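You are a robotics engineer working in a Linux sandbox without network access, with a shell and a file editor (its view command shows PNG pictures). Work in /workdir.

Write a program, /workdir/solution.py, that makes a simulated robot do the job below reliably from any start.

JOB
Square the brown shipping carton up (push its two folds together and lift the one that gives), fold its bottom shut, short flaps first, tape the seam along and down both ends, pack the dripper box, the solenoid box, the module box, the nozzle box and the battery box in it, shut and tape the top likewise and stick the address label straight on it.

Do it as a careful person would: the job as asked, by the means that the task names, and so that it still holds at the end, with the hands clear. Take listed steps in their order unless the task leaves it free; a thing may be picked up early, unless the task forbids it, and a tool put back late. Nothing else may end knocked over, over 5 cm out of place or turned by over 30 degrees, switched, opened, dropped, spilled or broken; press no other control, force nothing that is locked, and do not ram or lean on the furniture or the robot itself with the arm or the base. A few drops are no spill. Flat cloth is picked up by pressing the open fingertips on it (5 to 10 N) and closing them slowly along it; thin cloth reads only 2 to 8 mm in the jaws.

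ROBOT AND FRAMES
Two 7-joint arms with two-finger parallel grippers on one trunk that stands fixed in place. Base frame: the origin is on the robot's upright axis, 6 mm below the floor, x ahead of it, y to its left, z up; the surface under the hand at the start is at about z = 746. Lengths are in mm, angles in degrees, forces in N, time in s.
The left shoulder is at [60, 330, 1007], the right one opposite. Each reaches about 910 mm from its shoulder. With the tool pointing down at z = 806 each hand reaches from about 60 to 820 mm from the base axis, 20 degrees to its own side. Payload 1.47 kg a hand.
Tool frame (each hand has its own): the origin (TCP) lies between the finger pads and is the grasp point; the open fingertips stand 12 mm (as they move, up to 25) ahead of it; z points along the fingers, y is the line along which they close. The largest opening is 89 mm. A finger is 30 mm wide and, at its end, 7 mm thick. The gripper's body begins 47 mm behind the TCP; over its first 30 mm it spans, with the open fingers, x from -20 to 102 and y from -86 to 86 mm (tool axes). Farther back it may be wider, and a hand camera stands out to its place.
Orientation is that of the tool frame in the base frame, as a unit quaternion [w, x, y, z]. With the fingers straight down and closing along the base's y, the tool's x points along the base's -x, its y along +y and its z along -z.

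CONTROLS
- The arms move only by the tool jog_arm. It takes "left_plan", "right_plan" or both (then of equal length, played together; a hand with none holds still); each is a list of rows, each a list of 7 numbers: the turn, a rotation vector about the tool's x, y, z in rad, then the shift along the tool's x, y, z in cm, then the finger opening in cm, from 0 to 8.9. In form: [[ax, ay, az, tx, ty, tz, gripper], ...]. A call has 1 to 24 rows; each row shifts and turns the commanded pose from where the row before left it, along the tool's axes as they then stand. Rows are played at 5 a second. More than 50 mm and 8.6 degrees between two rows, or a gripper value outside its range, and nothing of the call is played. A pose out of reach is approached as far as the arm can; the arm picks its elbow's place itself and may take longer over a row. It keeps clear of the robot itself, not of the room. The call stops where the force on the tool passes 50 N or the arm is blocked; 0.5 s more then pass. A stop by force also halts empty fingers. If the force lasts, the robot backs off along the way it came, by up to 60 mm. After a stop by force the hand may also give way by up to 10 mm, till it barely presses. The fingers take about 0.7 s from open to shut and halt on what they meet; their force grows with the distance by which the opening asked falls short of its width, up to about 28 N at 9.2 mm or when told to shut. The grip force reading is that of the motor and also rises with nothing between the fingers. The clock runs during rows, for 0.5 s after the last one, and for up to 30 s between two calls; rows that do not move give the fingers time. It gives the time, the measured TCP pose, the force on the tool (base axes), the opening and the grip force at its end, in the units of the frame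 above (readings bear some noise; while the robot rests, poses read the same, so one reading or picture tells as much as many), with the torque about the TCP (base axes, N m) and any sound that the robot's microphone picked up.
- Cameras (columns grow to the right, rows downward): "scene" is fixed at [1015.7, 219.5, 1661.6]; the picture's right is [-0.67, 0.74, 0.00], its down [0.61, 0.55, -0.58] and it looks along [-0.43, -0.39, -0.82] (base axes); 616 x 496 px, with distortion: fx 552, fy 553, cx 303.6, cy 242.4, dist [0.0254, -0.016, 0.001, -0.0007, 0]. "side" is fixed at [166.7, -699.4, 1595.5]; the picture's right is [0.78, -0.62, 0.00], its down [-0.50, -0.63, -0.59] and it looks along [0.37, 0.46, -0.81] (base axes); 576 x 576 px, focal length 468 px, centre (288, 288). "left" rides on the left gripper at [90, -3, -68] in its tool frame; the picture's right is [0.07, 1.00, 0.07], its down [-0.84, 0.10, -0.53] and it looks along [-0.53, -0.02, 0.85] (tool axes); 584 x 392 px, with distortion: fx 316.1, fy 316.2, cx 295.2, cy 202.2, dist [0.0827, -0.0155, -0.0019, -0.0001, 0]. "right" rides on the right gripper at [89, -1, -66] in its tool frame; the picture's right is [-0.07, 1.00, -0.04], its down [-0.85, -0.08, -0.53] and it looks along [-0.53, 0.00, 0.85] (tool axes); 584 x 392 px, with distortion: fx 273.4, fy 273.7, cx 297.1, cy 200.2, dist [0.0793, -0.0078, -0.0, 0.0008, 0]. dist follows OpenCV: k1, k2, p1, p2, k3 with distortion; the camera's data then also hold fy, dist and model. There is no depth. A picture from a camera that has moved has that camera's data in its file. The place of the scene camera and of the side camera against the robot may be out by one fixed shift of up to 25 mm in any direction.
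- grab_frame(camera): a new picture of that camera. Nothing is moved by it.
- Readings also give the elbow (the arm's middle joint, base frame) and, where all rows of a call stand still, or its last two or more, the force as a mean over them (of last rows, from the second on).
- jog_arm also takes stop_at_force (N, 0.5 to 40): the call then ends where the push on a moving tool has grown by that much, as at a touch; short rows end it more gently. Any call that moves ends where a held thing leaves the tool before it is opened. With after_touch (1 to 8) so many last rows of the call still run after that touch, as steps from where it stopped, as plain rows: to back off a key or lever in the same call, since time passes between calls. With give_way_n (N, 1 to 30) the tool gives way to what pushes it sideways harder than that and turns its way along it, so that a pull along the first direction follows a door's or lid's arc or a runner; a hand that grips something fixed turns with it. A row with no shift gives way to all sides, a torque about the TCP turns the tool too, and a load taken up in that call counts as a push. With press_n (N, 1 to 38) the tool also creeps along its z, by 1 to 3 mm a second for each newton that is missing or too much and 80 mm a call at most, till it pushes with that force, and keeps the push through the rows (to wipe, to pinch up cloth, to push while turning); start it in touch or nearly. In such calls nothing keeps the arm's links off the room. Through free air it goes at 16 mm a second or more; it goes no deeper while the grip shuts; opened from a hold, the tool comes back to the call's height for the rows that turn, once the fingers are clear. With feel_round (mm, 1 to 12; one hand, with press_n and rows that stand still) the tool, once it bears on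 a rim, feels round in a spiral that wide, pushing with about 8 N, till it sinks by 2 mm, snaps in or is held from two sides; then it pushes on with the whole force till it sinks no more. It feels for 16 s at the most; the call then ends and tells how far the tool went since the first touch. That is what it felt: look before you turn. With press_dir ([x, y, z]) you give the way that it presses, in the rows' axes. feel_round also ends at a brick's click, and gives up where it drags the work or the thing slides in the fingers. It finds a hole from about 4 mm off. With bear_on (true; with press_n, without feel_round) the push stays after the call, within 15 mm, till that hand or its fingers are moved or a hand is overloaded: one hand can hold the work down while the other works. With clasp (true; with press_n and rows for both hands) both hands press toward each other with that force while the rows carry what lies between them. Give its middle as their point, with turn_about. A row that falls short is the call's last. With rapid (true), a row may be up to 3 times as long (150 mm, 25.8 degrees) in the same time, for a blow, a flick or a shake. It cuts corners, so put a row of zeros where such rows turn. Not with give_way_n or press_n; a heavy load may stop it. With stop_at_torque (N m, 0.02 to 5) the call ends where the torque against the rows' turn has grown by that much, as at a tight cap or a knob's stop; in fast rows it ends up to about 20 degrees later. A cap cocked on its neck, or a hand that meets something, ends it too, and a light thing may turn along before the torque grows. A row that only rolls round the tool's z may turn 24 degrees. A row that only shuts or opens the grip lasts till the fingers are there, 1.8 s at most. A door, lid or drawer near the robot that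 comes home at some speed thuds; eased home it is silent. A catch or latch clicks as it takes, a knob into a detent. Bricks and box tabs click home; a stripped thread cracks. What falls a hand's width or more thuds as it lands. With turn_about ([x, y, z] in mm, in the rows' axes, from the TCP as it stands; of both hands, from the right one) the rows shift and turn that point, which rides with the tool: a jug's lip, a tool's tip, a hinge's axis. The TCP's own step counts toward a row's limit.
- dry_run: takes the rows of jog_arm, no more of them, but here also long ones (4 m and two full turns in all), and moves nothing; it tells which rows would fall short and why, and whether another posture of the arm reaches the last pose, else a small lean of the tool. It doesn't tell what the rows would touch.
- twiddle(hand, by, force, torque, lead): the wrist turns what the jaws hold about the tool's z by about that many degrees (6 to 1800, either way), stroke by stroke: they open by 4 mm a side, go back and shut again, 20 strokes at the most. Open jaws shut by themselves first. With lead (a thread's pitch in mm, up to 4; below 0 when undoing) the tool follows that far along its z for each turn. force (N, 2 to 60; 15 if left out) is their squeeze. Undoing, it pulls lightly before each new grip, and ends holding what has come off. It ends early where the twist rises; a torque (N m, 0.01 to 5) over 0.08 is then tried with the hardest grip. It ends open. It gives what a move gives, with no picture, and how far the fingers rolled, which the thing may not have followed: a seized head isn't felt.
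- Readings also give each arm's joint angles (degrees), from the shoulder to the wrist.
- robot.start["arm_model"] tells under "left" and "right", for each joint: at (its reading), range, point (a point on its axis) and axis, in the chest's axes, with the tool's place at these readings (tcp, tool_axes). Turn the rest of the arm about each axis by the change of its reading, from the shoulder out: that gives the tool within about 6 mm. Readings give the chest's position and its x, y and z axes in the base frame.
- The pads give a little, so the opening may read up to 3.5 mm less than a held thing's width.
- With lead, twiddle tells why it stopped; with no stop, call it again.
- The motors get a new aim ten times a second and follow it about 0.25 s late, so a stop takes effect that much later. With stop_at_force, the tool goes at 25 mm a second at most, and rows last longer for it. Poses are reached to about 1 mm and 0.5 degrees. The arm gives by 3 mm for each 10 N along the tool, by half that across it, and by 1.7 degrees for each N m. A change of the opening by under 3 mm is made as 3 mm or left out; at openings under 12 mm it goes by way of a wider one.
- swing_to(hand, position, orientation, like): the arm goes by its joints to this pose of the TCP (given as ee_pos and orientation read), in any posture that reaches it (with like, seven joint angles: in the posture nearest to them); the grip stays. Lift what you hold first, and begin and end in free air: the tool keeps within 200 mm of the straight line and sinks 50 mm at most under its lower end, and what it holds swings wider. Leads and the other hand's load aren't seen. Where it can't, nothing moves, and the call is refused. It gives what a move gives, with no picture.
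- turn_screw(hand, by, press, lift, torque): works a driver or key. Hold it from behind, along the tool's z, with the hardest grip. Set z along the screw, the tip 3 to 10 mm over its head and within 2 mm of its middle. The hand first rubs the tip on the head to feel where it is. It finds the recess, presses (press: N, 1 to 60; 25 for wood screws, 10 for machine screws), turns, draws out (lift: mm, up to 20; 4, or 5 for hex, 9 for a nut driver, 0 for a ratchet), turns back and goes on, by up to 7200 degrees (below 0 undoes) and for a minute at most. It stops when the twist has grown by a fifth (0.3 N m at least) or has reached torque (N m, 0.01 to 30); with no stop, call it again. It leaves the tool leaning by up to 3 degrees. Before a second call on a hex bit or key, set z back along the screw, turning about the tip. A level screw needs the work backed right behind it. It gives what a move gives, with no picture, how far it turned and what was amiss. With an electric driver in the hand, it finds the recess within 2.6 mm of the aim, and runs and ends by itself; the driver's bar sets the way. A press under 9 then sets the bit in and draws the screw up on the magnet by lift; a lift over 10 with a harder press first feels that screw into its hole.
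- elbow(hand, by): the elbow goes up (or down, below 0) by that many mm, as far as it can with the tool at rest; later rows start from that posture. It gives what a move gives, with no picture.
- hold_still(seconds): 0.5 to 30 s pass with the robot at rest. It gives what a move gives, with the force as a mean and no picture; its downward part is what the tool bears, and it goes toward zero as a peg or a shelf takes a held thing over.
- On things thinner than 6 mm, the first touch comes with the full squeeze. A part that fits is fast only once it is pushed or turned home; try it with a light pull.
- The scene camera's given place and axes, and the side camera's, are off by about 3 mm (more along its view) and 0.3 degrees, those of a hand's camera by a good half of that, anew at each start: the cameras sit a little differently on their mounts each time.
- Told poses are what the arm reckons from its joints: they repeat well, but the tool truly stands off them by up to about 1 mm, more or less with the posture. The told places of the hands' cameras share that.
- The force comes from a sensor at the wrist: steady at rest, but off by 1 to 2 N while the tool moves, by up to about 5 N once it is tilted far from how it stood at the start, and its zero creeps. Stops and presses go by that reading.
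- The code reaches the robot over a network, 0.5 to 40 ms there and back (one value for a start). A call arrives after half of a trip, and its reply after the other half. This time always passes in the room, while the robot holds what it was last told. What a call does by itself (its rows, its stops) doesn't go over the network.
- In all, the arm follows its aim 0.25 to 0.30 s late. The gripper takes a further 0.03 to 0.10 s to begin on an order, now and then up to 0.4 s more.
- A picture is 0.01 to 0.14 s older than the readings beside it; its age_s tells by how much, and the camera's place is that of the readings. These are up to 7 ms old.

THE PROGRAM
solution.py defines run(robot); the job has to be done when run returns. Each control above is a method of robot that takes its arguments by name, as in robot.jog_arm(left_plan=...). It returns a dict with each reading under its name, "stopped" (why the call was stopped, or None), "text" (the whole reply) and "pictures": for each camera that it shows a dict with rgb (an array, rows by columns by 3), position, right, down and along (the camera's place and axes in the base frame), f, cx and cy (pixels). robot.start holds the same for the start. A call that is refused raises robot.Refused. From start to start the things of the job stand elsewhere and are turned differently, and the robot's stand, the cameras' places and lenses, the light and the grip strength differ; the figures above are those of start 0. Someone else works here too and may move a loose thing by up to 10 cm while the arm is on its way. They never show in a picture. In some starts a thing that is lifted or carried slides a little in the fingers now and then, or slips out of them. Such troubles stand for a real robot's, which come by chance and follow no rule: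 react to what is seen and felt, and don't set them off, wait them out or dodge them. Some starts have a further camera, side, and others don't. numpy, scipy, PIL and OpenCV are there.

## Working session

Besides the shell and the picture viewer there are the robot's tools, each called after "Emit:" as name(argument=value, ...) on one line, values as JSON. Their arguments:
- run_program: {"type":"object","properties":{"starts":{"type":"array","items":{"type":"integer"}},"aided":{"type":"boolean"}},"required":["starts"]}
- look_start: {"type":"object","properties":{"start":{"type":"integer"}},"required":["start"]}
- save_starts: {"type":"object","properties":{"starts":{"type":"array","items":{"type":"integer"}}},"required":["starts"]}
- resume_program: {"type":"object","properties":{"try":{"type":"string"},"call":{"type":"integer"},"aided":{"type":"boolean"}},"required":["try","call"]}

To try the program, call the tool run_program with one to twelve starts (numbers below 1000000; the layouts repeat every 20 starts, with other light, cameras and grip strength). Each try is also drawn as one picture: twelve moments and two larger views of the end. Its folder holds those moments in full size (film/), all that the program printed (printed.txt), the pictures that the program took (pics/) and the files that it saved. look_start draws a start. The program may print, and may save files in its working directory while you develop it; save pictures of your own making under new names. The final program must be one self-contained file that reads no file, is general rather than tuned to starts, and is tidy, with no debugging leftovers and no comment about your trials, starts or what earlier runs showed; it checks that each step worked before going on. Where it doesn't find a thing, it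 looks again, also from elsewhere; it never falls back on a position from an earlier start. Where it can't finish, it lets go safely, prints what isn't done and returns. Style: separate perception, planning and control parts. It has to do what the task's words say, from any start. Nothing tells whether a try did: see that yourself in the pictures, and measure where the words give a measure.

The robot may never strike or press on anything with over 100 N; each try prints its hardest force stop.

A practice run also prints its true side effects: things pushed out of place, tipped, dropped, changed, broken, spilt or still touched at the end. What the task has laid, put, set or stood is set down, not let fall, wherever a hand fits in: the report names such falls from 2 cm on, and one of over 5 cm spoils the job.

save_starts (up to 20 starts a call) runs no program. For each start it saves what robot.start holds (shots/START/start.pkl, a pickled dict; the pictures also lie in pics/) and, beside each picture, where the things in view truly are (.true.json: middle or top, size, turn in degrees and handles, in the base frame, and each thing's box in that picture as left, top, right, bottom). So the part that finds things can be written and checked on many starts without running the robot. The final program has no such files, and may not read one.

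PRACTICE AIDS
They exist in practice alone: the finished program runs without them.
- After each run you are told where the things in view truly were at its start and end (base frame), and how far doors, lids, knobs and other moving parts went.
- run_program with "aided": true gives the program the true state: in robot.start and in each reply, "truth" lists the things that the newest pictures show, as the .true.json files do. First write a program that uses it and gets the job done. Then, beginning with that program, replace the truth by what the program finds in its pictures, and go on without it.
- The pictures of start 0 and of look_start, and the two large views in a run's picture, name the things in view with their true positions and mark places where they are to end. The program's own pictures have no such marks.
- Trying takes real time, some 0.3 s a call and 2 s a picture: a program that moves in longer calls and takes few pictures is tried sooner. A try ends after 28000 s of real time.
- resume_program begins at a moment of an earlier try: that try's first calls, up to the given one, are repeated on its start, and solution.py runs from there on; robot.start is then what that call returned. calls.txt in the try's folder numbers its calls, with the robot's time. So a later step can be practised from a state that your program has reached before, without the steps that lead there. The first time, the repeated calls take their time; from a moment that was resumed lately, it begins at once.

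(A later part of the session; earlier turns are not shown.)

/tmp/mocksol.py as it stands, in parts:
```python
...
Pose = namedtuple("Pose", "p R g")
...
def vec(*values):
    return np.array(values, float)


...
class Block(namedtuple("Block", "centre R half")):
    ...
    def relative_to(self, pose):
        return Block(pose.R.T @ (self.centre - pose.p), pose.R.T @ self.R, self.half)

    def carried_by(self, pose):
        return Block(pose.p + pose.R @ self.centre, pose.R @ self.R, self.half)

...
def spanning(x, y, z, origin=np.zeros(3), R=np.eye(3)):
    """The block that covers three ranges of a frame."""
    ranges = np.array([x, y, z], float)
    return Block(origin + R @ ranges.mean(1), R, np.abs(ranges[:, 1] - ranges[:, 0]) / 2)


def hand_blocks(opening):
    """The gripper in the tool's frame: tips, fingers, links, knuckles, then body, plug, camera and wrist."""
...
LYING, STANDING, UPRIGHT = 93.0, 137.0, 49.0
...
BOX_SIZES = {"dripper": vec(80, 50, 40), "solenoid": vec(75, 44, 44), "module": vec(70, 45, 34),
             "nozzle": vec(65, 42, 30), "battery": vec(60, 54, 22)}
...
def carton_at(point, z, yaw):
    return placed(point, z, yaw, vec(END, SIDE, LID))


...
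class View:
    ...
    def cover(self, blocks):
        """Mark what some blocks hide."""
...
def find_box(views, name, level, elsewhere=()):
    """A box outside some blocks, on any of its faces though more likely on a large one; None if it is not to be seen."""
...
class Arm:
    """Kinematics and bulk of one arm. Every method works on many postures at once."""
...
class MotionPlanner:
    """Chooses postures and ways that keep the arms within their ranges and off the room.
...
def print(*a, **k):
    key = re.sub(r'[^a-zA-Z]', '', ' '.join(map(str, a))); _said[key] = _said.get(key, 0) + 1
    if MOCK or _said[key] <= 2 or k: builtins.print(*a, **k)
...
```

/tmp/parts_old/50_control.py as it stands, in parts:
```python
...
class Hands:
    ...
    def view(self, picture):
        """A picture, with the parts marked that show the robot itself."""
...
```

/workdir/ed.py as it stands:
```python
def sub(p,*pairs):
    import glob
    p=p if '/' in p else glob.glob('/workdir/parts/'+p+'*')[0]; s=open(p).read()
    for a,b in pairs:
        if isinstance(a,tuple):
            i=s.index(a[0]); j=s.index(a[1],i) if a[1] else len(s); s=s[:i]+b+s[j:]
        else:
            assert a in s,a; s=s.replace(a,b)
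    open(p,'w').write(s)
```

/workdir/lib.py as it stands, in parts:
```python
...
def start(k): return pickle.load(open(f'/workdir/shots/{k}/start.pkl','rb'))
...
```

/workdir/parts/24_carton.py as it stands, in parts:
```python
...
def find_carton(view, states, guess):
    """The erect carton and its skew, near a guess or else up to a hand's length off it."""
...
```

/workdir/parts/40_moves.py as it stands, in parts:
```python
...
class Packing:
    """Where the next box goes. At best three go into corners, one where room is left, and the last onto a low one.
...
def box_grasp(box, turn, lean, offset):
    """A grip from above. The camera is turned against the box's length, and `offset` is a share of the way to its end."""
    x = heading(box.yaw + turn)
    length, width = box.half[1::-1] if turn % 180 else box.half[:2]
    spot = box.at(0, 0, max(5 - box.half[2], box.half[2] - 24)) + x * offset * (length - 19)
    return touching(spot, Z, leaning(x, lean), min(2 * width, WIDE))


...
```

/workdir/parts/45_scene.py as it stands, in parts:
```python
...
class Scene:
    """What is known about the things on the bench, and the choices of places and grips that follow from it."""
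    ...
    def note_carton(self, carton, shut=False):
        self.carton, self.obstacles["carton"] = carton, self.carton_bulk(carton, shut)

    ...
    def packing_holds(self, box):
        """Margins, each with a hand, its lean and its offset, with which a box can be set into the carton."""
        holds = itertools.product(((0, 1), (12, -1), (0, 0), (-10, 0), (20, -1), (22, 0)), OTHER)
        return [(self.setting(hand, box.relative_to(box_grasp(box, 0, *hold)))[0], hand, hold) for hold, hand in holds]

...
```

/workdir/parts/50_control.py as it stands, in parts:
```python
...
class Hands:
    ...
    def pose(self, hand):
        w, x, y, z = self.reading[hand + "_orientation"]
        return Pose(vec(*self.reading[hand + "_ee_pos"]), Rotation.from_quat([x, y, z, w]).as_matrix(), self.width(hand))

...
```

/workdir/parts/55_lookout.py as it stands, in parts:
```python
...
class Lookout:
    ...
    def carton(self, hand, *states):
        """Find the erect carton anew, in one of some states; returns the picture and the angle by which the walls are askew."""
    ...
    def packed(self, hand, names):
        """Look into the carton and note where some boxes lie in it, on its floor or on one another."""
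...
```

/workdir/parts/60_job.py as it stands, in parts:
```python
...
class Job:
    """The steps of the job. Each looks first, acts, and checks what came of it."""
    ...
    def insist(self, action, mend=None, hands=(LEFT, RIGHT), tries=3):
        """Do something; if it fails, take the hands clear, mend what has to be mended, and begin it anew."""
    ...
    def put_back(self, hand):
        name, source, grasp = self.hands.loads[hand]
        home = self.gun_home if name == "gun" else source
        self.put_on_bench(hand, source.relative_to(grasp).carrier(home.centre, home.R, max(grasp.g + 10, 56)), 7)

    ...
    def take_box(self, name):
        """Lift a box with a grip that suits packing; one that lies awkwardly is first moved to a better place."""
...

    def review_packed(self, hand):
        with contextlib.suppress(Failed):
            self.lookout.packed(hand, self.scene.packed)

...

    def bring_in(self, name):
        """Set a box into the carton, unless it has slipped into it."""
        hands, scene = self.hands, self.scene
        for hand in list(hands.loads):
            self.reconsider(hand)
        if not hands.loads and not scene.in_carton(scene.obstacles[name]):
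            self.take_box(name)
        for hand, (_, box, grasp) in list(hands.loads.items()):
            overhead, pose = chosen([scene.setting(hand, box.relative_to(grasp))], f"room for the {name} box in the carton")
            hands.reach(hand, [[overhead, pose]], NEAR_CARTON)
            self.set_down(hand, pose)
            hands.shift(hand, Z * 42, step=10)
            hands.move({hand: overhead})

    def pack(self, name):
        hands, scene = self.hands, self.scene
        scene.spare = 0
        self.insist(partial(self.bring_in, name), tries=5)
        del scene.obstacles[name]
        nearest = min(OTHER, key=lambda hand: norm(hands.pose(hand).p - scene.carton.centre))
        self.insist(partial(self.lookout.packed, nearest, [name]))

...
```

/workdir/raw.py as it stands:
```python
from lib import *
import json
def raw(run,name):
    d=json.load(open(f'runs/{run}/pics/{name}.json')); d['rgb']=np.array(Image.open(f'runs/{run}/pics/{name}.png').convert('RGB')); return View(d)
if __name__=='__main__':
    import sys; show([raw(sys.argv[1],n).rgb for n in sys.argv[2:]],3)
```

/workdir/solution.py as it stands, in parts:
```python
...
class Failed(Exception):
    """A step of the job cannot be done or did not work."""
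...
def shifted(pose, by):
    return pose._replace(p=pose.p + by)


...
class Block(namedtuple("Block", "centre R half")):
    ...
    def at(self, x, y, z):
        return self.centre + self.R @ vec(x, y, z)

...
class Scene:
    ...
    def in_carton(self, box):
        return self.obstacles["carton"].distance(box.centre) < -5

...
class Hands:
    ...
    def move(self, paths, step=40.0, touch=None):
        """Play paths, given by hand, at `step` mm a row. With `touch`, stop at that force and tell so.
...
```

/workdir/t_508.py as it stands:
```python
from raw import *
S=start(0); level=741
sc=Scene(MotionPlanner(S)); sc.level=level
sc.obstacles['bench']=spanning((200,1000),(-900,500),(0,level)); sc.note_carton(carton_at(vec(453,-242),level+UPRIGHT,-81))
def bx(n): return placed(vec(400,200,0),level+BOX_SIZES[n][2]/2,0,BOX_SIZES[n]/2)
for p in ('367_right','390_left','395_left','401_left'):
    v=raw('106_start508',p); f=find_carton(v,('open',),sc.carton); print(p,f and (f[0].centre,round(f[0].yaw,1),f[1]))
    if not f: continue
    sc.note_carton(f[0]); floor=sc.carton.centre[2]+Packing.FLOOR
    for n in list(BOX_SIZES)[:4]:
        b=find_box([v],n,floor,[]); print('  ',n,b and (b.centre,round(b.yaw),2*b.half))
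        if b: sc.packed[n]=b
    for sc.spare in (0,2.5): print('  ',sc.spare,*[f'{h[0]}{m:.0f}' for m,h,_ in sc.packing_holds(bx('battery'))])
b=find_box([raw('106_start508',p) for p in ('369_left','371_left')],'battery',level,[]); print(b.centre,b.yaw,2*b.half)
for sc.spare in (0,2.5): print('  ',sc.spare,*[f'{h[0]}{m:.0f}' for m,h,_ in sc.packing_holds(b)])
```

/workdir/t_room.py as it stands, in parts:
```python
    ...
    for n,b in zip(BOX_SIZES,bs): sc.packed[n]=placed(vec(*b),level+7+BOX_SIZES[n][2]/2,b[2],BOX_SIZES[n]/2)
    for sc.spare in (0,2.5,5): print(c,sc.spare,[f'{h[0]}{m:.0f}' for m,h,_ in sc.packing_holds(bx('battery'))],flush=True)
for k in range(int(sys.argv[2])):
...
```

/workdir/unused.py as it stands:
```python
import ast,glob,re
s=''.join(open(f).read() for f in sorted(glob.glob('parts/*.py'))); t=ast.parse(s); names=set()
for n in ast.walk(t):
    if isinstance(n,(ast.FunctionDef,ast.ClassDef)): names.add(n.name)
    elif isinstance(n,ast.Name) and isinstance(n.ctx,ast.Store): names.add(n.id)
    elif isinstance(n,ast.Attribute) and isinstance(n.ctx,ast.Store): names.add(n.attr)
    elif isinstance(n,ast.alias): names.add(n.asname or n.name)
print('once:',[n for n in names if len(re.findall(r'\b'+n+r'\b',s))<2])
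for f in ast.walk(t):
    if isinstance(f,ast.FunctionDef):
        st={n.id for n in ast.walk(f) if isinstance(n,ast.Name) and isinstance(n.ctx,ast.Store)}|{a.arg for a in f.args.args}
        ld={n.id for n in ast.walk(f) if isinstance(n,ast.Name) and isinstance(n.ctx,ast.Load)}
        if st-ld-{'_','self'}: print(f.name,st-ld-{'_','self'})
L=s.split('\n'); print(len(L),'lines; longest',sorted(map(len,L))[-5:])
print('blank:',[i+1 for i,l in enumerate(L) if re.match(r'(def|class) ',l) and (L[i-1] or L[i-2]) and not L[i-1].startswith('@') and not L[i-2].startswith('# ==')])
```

```bash
cd /workdir; awk '/^class View/,/^def /' parts/20_perception.py | head -90; awk '/def look\(/,/^$/' parts/50_control.py; awk '/^def find_box/,/^def box_lies/' parts/22_things.py; awk '/^def fit_box/,/^def find_box/' parts/22_things.py; grep -n "relative_to(grasp)" parts/*.py
```

```text
class View:
    """One picture together with the camera that took it. `learnt` has the colours found for that camera."""

    def __init__(self, picture, learnt):
        self.rgb, self.learnt = np.asarray(picture["rgb"]), learnt
        self.position = vec(*picture["position"])
        self.axes = np.array([picture["right"], picture["down"], picture["along"]], float)
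        self.K = np.array([[picture["f"], 0, picture["cx"]],
                           [0, picture.get("fy", picture["f"]), picture["cy"]], [0, 0, 1.]])
        self.distortion = vec(*picture.get("dist", np.zeros(5)))
        red, green, blue = np.log(cv2.GaussianBlur(self.rgb.astype(np.float32), (0, 0), 0.7) + 8).transpose(2, 0, 1)
        self.tones = np.dstack([(red + green + blue) / 3, red - green, green - blue])
        self.free = np.zeros(self.rgb.shape[:2], np.float32)
        self.masks = None
        self.uncover()

    def depth(self, points):
        return (points - self.position) @ self.axes[2]

    def project(self, points):
        local = (np.asarray(points, float) - self.position) @ self.axes.T
        depth = np.maximum(local[..., 2], 1e-3)
        x, y = local[..., 0] / depth, local[..., 1] / depth
        r2 = np.minimum(x * x + y * y, 2.5)
        k1, k2, p1, p2, k3 = self.distortion
        gain = 1 + r2 * (k1 + r2 * (k2 + r2 * k3))
        x, y = np.clip(x, -9, 9), np.clip(y, -9, 9)
        return np.stack([self.K[0, 0] * (x * gain + 2 * p1 * x * y + p2 * (r2 + 2 * x * x)) + self.K[0, 2],
                         self.K[1, 1] * (y * gain + p1 * (r2 + 2 * y * y) + 2 * p2 * x * y) + self.K[1, 2]], -1)

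    def rays(self, pixels):
        flat = cv2.undistortPoints(np.asarray(pixels, float).reshape(-1, 1, 2), self.K, self.distortion).reshape(-1, 2)
        return np.column_stack([flat, np.ones(len(flat))]) @ self.axes

    def on_level(self, pixels, z):
        rays = self.rays(pixels)
        return self.position + rays * ((z - self.position[2]) / rays[:, 2:])

    def sample(self, points, image):
        """An image of the picture's size at an array of points."""
        return sample_pixels(image, self.project(points))

    def sees(self, points):
        return self.sample(points, self.free) > 0.99

    def uncover(self):
        self.free[2:-2, 2:-2] = 1

    def cover(self, blocks):
        """Mark what some blocks hide."""
        for block in blocks:
            points = block._replace(half=block.half + 2).points(25)
            points = points[self.depth(points) > 25]
            if len(points) > 2:
                cv2.fillConvexPoly(self.free, cv2.convexHull(self.project(points).astype(np.int32)), 0)


def level_grid(origin, yaw, along, across):
    def look(self, camera):
        """A picture, with the parts marked that show the robot itself."""
        view = View(self.call("grab_frame", camera=camera)["pictures"][camera], self.learnt[camera])
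        for hand in OTHER:
            pose, (centres, radii, _) = self.pose(hand), self.bulk(hand)
            view.cover(block.carried_by(pose) for block in hand_blocks(pose.g))
            view.cover(Block(centres[0, i], view.axes.T, vec(1, 1, 0.5) * radii[i]) for i in range(len(Arm.ARM_RADII)))
        return view

def find_box(views, name, level, elsewhere=()):
    """A box outside some blocks, on any of its faces though more likely on a large one; None if it is not to be seen."""
    found = []
    for seed in seeds(views, [colour_masks(view)[name] for view in views], level + 25, 500, 50, 5):
        if any(block.distance(seed) < 0 for block in elsewhere):
            continue
        seeing = [view for view in views if view.sees(seed[None])[0]] or views
        outlines = box_outlines(seeing, name)
        for size in BOX_SIZES[name][[[0, 1, 2], [0, 2, 1], [1, 2, 0]]]:
            def box(x):
                half = size * np.clip(x[3], 0.9, 1.1) / 2
                return placed(x, level + half[2], x[2], half)
            score, best = climb(lambda x: outlines.weight(box(x).corners(), seed),
                                [vec(*seed[:2], yaw, 1) for yaw in range(0, 180, 15)], vec(6, 6, 8, 0.05))
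            if share(seeing, name, box(best).points(8)) > 0.3:
                found.append((score / len(seeing) / size[2] ** 0.3, box(best)))
    return max(found, key=score_of, default=(0, None))[1]


def box_lies_at(view, name, box, others):
parts/45_scene.py:205:                        pose = box.relative_to(grasp).carrier(goal.centre, goal.R, grasp.g)
parts/50_control.py:82:        now = source.relative_to(grasp).carried_by(self.pose(hand))
parts/60_job.py:56:        self.put_on_bench(hand, source.relative_to(grasp).carrier(home.centre, home.R, max(grasp.g + 10, 56)), 7)
parts/60_job.py:328:        held, play = gun.relative_to(grasp), GUN_REST - math.degrees(math.acos(-grasp.R[2, 2]))
parts/60_job.py:405:        held = box.relative_to(grasp)
parts/60_job.py:437:        if self.scene.setting(hand, box.relative_to(grasp))[0] <= 0:
parts/60_job.py:449:            overhead, pose = chosen([scene.setting(hand, box.relative_to(grasp))], f"room for the {name} box in the carton")
```

```bash
cd /workdir && python3 - <<'E'
from ed import sub
sub('50',('''"""A picture, with the parts marked that show the robot itself."""''','''"""A picture, with the parts marked that show the robot itself or a box in its fingers."""'''),
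('''for i in range(len(Arm.ARM_RADII)))
        return view''','''for i in range(len(Arm.ARM_RADII)))
        for hand, (name, box, grasp) in self.loads.items():
            if name in BOX_SIZES:
                view.cover([box.relative_to(grasp).carried_by(self.pose(hand))])
        return view'''))
E
cat > t_508b.py <<'E'
from raw import *
from scipy.spatial.transform import Rotation as Ro
S=start(0); level=741
sc=Scene(MotionPlanner(S)); sc.level=level
sc.obstacles['bench']=spanning((200,1000),(-900,500),(0,level)); sc.note_carton(carton_at(vec(453,-242),level+UPRIGHT,-81))
bat=find_box([raw('106_start508',p) for p in ('369_left','371_left')],'battery',level,[]); held=bat.relative_to(box_grasp(bat,0,0,1))
q=[-0.173, 0.743, -0.629, 0.146]; P=Pose(vec(493.7,-191.8,922.3),Ro.from_quat(q[1:]+q[:1]).as_matrix(),54); b0=held.carried_by(P); print(b0.centre)
v0=raw('107_start508','389_left'); incam=b0.relative_to(Pose(v0.position,v0.axes.T,0))
for p in ('390_left','395_left','401_left'):
    v=raw('106_start508',p); cam=Pose(v.position,v.axes.T,0); v.cover([incam.carried_by(cam)]+[k.carried_by(P).relative_to(Pose(v0.position,v0.axes.T,0)).carried_by(cam) for k in hand_blocks(54)])
    f=find_carton(v,('open',),sc.carton); print(p,f and (f[0].centre,round(f[0].yaw,1),f[1]))
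    if not f: continue
    sc.note_carton(f[0]); floor=sc.carton.centre[2]+Packing.FLOOR
    for n in list(BOX_SIZES)[:4]:
        b=find_box([v],n,floor,[]); print('  ',n,b and (b.centre,round(b.yaw),2*b.half))
        if b: sc.packed[n]=b
    for sc.spare in (2.5,): print('  ',sc.spare,*[f'{h[0]}{m:.0f}' for m,h,_ in sc.packing_holds(bat)])
E
python3 t_508b.py; awk '/def park\(/,/^$/' parts/50_control.py;  awk '/def reach\(/,/^$/' parts/50_control.py; awk '/def approach\(/,/^$/' parts/50_control.py; awk '/def withdraw\(/,/^$/' parts/50_control.py
```

```text
[ 498.7 -178.9  908. ]
390_left (array([ 457.3, -243.7,  790. ]), -80.4, np.float64(1.2970487017939234))
   dripper (array([ 503.5, -183.9,  766. ]), 101, array([72., 45., 36.]))
   solenoid (array([ 417.7, -186.7,  770.1]), 116, array([75.3, 44.2, 44.2]))
   module (array([ 523.7, -297.8,  764.4]), 100, array([67.6, 43.4, 32.8]))
   nozzle (array([ 444.5, -267.8,  763.2]), 99, array([65.9, 42.6, 30.4]))
   2.5 l7 r19 l17 r19 l6 r19 l10 r19 l19 r19 l19 r19
395_left (array([ 460.7, -243.9,  790. ]), -74.1, np.float64(7.048034884414484))
   dripper (array([ 510.5, -181.7,  766.8]), 89, array([75.1, 47. , 37.6]))
   solenoid (array([ 424.3, -197.6,  785.9]), 12, array([44.5, 44.5, 75.9]))
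   module (array([ 523.6, -297.4,  764.5]), 99, array([68. , 43.7, 33. ]))
   nozzle (array([ 444.6, -268.1,  763.1]), 99, array([65.6, 42.4, 30.3]))
   2.5 l0 r19 l19 r19 l0 r19 l4 r19 l19 r19 l19 r19
401_left (array([ 457.5, -244.5,  790. ]), -80.7, np.float64(0.520917689968603))
   dripper (array([ 504. , -183.5,  766. ]), 104, array([72., 45., 36.]))
   solenoid (array([ 420. , -189.2,  768.5]), 100, array([69.7, 40.9, 40.9]))
   module (array([ 523.7, -297.3,  764.6]), 99, array([68.5, 44.1, 33.3]))
   nozzle (array([ 444.6, -267.9,  763.4]), 97, array([66.6, 43. , 30.7]))
   2.5 l14 r19 l16 r19 l13 r19 l14 r19 l19 r19 l19 r19
    def park(self, hand, beside=None):
        """Take a hand out of the other's way, up and to its own side."""
        here, level = self.aim[hand], Z * self.planner.arms[hand].shoulder
        turns = sorted((frame(X * lean - Z, heading(yaw)) for lean in (0, 0.5, 2) for yaw in range(0, 360, 45)),
                       key=lambda R: angle_between(R, here.R))
        self.approach(hand, [[Pose(level + spot, R, here.g)] for spot in self.PARKING[hand] for R in turns[:8]], (), beside)

    def reach(self, hand, paths, touched=()):
        """Like `approach`, but the other hand is idle and makes way if it has to."""
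        try:
            return self.approach(hand, paths, touched)
        except NoWay:
            bulks = (self.planner.expected_bulk(hand, path, self.joints(hand), touched) for path in paths)
            self.park(OTHER[hand], next((bulk.padded(30) for bulk in bulks if bulk), None))
            return self.approach(hand, paths, touched)

    def approach(self, hand, paths, touched=(), beside=None, again=True):
        """Bring a hand through free air to the start of one of some paths, in a posture that suits all of it.

    def withdraw(self, hand, height):
        """Raise a hand straight up to a height, or as far as it gets."""
        self.resync(hand)
        with contextlib.suppress(Failed):
            self.shift(hand, Z * max(height - self.aim[hand].p[2], 1), step=20)
```

```bash
cd /workdir && python3 - <<'E'
from ed import sub
sub('50',('''the robot itself or a box in its fingers."""''','''the robot itself."""'''),
('''        for hand, (name, box, grasp) in self.loads.items():
            if name in BOX_SIZES:
                view.cover([box.relative_to(grasp).carried_by(self.pose(hand))])
''',''))
s=open('parts/60_job.py').read()
a=s.index("    def review_packed(self, hand):"); b=s.index("            self.take_box(name)\n        for hand, (_, box, grasp)")
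s=s[:a]+'''    def bring_in(self, name):
        """Set a box into the carton, unless it has slipped into it.

        One that is still held has not come to stand. It hides the others, so it is put back before they are looked at.
        """
        hands, scene = self.hands, self.scene
        for hand in list(hands.loads):
            self.put_back(hand)
            scene.spare += 2.5
            with contextlib.suppress(Failed):
                self.lookout.packed(hand, scene.packed)
        if not scene.in_carton(scene.obstacles[name]):
'''+s[b:]
s=s.replace("self.insist(partial(self.bring_in, name), tries=5)","self.insist(partial(self.bring_in, name), tries=7)")
open('parts/60_job.py','w').write(s)
E
cat parts/*.py > final_v8.py; diff final_v7.py final_v8.py
cat > parts_dev/x15.py <<'E'
_sd = Job.set_down; _once = set()
def _set_down(s, hand, pose, touch=3, early=30):
    name = s.hands.loads[hand].name
    if early == 30 and name in ('solenoid', 'nozzle', 'battery') and name not in _once:
        _once.add(name); s.hands.move({hand: shifted(pose, Z * 90)}, step=10, touch=3)
        raise Failed(f'TEST set-down of the {name} broken off')
    return _sd(s, hand, pose, touch, early)
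Job.set_down = _set_down
E
UNTIL=battery ./b x15
```

```text
1343c1343
<         self.carton, self.boxes, self.room = carton, list(packed.values()), END - 10 - spare
---
>         self.carton, self.boxes, self.room = carton, list(packed.values()), vec(END - 10 - spare, SIDE - 7 - spare / 2)
1350c1350
<         taken, corner = [np.sign(self.local(box.centre)[0]) for box in self.boxes], self.room - 3 - half[0]
---
>         taken, corner = [np.sign(self.local(box.centre)[0]) for box in self.boxes], self.room[0] - 3 - half[0]
1370,1371c1370,1371
<         along = hand[hand[:, 2] < STANDING + 6, 0]
<         back = self.carton.R[:, 0] * np.clip(0, -self.room - along.min(), self.room - along.max())
---
>         within = hand[hand[:, 2] < STANDING + 6, :2]
>         back = self.carton.R[:, :2] @ (np.maximum(0, -self.room - within.min(0)) + np.minimum(0, self.room - within.max(0)))
1485c1485
<         self.spare = 0      # how much farther than usual a box is to stay from the end flaps
---
>         self.spare = 0      # how much farther than usual the hand is to stay from the flaps when packing
2531c2531,2534
<         """Set a box into the carton, unless it has slipped into it."""
---
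>         """Set a box into the carton, unless it has slipped into it.
> 
>         One that is still held has not come to stand. It hides the others, so it is put back before they are looked at.
>         """
2533c2536,2537
<         if hands.loads:
---
>         for hand in list(hands.loads):
>             self.put_back(hand)
2536,2537c2540,2541
<                 self.lookout.packed(next(iter(hands.loads)), scene.packed)
<         elif not scene.in_carton(scene.obstacles[name]):
---
>                 self.lookout.packed(hand, scene.packed)
>         if not scene.in_carton(scene.obstacles[name]):
2549c2553
<         self.insist(partial(self.bring_in, name), tries=5)
---
>         self.insist(partial(self.bring_in, name), tries=7)
```

Emit:
run_program(starts=[508,505], aided=true)

```text
start 508: the program ran to its end; ended at 871 s after 503 calls; force stops 0; side effects: none; picture: runs/108_start508/film.png
truly, at the start (base frame, mm): brown shipping carton middle [402.0, -223.0, 744.0], turned -90.0 degrees; dripper box middle [397.0, -36.0, 762.0], turned -75.0 degrees; brown shipping carton inside top [362.0, -223.0, 836.0], turned -90.0 degrees; solenoid box middle [263.0, 177.0, 764.0], turned -81.0 degrees; module box middle [379.0, 106.0, 759.0], turned 105.0 degrees; nozzle box middle [462.0, 29.0, 757.0], turned 81.0 degrees; battery box middle [359.0, 256.0, 753.0], turned -169.0 degrees; address label middle [620.0, 95.0, 818.0], turned -100.0 degrees; label feeder middle [646.0, 91.0, 780.0], turned -100.0 degrees; brown shipping carton back wall middle [401.0, -403.0, 754.0], turned to 178.0 degrees (shut 90.0, open 0.0); brown shipping carton left wall middle [402.0, -203.0, 751.0], turned to 2.0 degrees (shut 90.0, open 0.0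); brown shipping carton left top flap middle [489.0, -203.0, 751.0], turned to 0.0 degrees (shut 90.0, open 0.0); brown shipping carton back top flap middle [492.0, -403.0, 754.0], turned to 0.0 degrees (shut 90.0, open 0.0); brown shipping carton front top flap middle [493.0, -223.0, 744.0], turned to 0.0 degrees (shut 90.0, open 0.0); brown shipping carton left bottom flap middle [314.0, -202.0, 751.0], turned to 0.0 degrees (shut 90.0, open 0.0); brown shipping carton back bottom flap middle [310.0, -402.0, 754.0], turned to 0.0 degrees (shut 90.0, open 0.0)
truly, at the end (base frame, mm): brown shipping carton middle [544.0, -224.0, 790.0], turned -81.0 degrees; dripper box middle [505.0, -177.0, 770.0], turned 99.0 degrees; brown shipping carton inside top [454.0, -238.0, 750.0], turned -81.0 degrees; solenoid box middle [427.0, -186.0, 772.0], turned -81.0 degrees; module box middle [515.0, -295.0, 767.0], turned 100.0 degrees; nozzle box middle [438.0, -283.0, 765.0], turned 99.0 degrees; battery box middle [494.0, -176.0, 800.0], turned 99.0 degrees; address label middle [620.0, 95.0, 818.0], turned -100.0 degrees; brown shipping carton left top flap middle [436.0, -131.0, 877.0], turned to 1.4 degrees (shut 90.0, open 0.0); brown shipping carton right top flap middle [472.0, -351.0, 877.0], turned to 0.0 degrees (shut 90.0, open 0.0); brown shipping carton back top flap middle [364.0, -256.0, 881.0], turned to 1.1 degrees (shut 90.0, open 0.0); brown shipping carton front top flap middle [545.0, -224.0, 881.0], turned to -0.5 degrees (shut 90.0, open 0.0); brown shipping carton left wall middle [436.0, -130.0, 790.0], turned to 88.8 degrees (shut 90.0, open 0.0); brown shipping carton right wall middle [471.0, -351.0, 790.0], turned to 88.8 degrees (shut 90.0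, open 0.0); brown shipping carton back wall middle [363.0, -256.0, 790.0], turned to 91.2 degrees (shut 90.0, open 0.0); brown shipping carton left bottom flap middle [444.0, -175.0, 748.0], turned to 89.9 degrees (shut 90.0, open 0.0)
truly, parts that move: brown shipping carton back wall turns from 90 (shut) to 0 (open) degrees: 178 at the start, 45 to 178 on the way, 91.2 at the end; brown shipping carton left wall turns from 90 (shut) to 0 (open) degrees: 2 at the start, 2 to 135 on the way, 88.8 at the end; brown shipping carton left top flap turns from 90 (shut) to 0 (open) degrees: 0 at the start, 0 to 1.5 on the way, 1.4 at the end; brown shipping carton back top flap turns from 90 (shut) to 0 (open) degrees: 0 at the start, -0.3 to 1.6 on the way, 1.1 at the end; brown shipping carton front top flap turns from 90 (shut) to 0 (open) degrees: 0 at the start, -0.5 to 1.1 on the way, -0.5 at the end; brown shipping carton left bottom flap turns from 90 (shut) to 0 (open) degrees: 0 at the start, 0 to 115.4 on the way, 89.9 at the end; brown shipping carton back bottom flap turns from 90 (shut) to 0 (open) degrees: 0 at the start, -0.8 to 90.3 on the way, 90.1 at the end; brown shipping carton right top flap turns from 90 (shut) to 0 (open) degrees: -0 at the start, -0 to -0 on the way, 0 at the end
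#14 surv; #33 squa; #54 stan; #94 fold; #108 swing posture off by 15
#162 {'heard': 'snap'}
  fit taped [0.78] [2.1 1.6] [0.4 3.5]
#179 tape; #223 turn; #251 drip; trying again: TEST set-down of the solenoid broken off
#294 {'stopped': 'stopped in row 4 (right hand): the held thing left the tool; the commanded pose is now the measured one'}
  #294 slid [ 8.   0.6 98.4]
trying again: the solenoid has slipped out of the fingers
#310 {'stopped': 'stopped in row 6 (right hand): the held thing left the tool; the commanded pose is now the measured one', 'heard': 'thud'}
  #310 slid [ 10.2 -37.4 211.4]
trying again: the solenoid has slipped out of the fingers
#339 sole; trying again: the module box is not seen between the fingers
#377 modu; trying again: TEST set-down of the nozzle broken off
#430 nozz; trying again: the battery box is not seen between the fingers
trying again: TEST set-down of the battery broken off
#503 batt; #503 end, real 989s cpu 67s

start 505: the program ran to its end; ended at 826 s after 469 calls; force stops 0; side effects: none; picture: runs/108_start505/film.png
truly, at the start (base frame, mm): brown shipping carton middle [517.0, -98.0, 732.0], turned -99.0 degrees; dripper box middle [347.0, 263.0, 750.0], turned 35.0 degrees; brown shipping carton inside top [478.0, -92.0, 824.0], turned -99.0 degrees; solenoid box middle [455.0, 98.0, 752.0], turned -31.0 degrees; module box middle [568.0, 205.0, 747.0], turned 33.0 degrees; nozzle box middle [321.0, 79.0, 745.0], turned -41.0 degrees; battery box middle [331.0, -18.0, 741.0], turned -171.0 degrees; address label middle [648.0, 110.0, 806.0], turned -90.0 degrees; brown shipping carton back bottom flap middle [399.0, -262.0, 742.0], turned to 0.0 degrees (shut 90.0, open 0.0); brown shipping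 carton left bottom flap middle [433.0, -65.0, 739.0], turned to 0.0 degrees (shut 90.0, open 0.0); brown shipping carton front bottom flap middle [427.0, -84.0, 732.0], turned to 0.0 degrees (shut 90.0, open 0.0); brown shipping carton back wall middle [490.0, -276.0, 742.0], turned to 178.0 degrees (shut 90.0, open 0.0); brown shipping carton right bottom flap middle [400.0, -282.0, 735.0], turned to -0.0 degrees (shut 90.0, open 0.0); brown shipping carton left wall middle [520.0, -78.0, 739.0], turned to 2.0 degrees (shut 90.0, open 0.0); brown shipping carton right wall middle [486.0, -296.0, 735.0], turned to 2.0 degrees (shut 90.0, open 0.0); label feeder middle [674.0, 110.0, 768.0], turned -90.0 degrees
truly, at the end (base frame, mm): brown shipping carton middle [605.0, -198.0, 778.0], turned -90.0 degrees; dripper box middle [571.0, -138.0, 758.0], turned -91.0 degrees; brown shipping carton inside top [514.0, -197.0, 738.0], turned -90.0 degrees; solenoid box middle [498.0, -138.0, 760.0], turned 93.0 degrees; module box middle [562.0, -228.0, 755.0], turned 97.0 degrees; nozzle box middle [494.0, -253.0, 753.0], turned -91.0 degrees; battery box middle [566.0, -226.0, 782.0], turned -86.0 degrees; address label middle [648.0, 110.0, 806.0], turned -90.0 degrees; brown shipping carton back top flap middle [422.0, -197.0, 869.0], turned to 1.1 degrees (shut 90.0, open 0.0); brown shipping carton left top flap middle [514.0, -87.0, 865.0], turned to 1.4 degrees (shut 90.0, open 0.0); brown shipping carton right top flap middle [513.0, -309.0, 865.0], turned to 0.2 degrees (shut 90.0, open 0.0); brown shipping carton front top flap middle [605.0, -198.0, 869.0], turned to 0.2 degrees (shut 90.0, open 0.0); brown shipping carton back wall middle [422.0, -197.0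, 778.0], turned to 90.2 degrees (shut 90.0, open 0.0); brown shipping carton left wall middle [514.0, -85.0, 778.0], turned to 89.8 degrees (shut 90.0, open 0.0); red tape gun middle [460.0, -514.0, 759.0], turned -7.0 degrees; brown shipping carton right wall middle [513.0, -309.0, 778.0], turned to 89.8 degrees (shut 90.0, open 0.0)
truly, parts that move: brown shipping carton back bottom flap turns from 90 (shut) to 0 (open) degrees: 0 at the start, -0.9 to 90.3 on the way, 90.1 at the end; brown shipping carton left bottom flap turns from 90 (shut) to 0 (open) degrees: 0 at the start, 0 to 116.6 on the way, 89.9 at the end; brown shipping carton front bottom flap turns from 90 (shut) to 0 (open) degrees: 0 at the start, 0 to 90.3 on the way, 90.1 at the end; brown shipping carton back wall turns from 90 (shut) to 0 (open) degrees: 178 at the start, 45 to 178 on the way, 90.2 at the end; brown shipping carton right bottom flap turns from 90 (shut) to 0 (open) degrees: -0 at the start, -0.2 to 115.5 on the way, 89.9 at the end; brown shipping carton left wall turns from 90 (shut) to 0 (open) degrees: 2 at the start, 2 to 135 on the way, 89.8 at the end; brown shipping carton right wall turns from 90 (shut) to 0 (open) degrees: 2 at the start, 2 to 135 on the way, 89.8 at the end; brown shipping carton left top flap turns from 90 (shut) to 0 (open) degrees: 0 at the start, 0 to 1.5 on the way, 1.4 at the end
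#16 surv; #32 squa; #46 stan; #87 fold; #156 {'heard': 'snap'}
#176 tape; #217 turn; #242 drip; trying again: TEST set-down of the solenoid broken off
#271 REFUSED swing_to it found no way there; nothing moved
trying again: the solenoid box is not seen between the fingers
#331 sole; #356 modu; trying again: TEST set-down of the nozzle broken off
#412 nozz; trying again: TEST set-down of the battery broken off
#469 batt; #469 end, real 957s cpu 64s
```

```bash
cd /workdir && cat parts/*.py | cmp - final_v8.py && cp final_v8.py solution.py && python3 unused.py && grep -c "TEST\|truth\|pickle" solution.py
```

```text
once: []
2616 lines; longest [136, 137, 139, 139, 145]
blank: []
0
```

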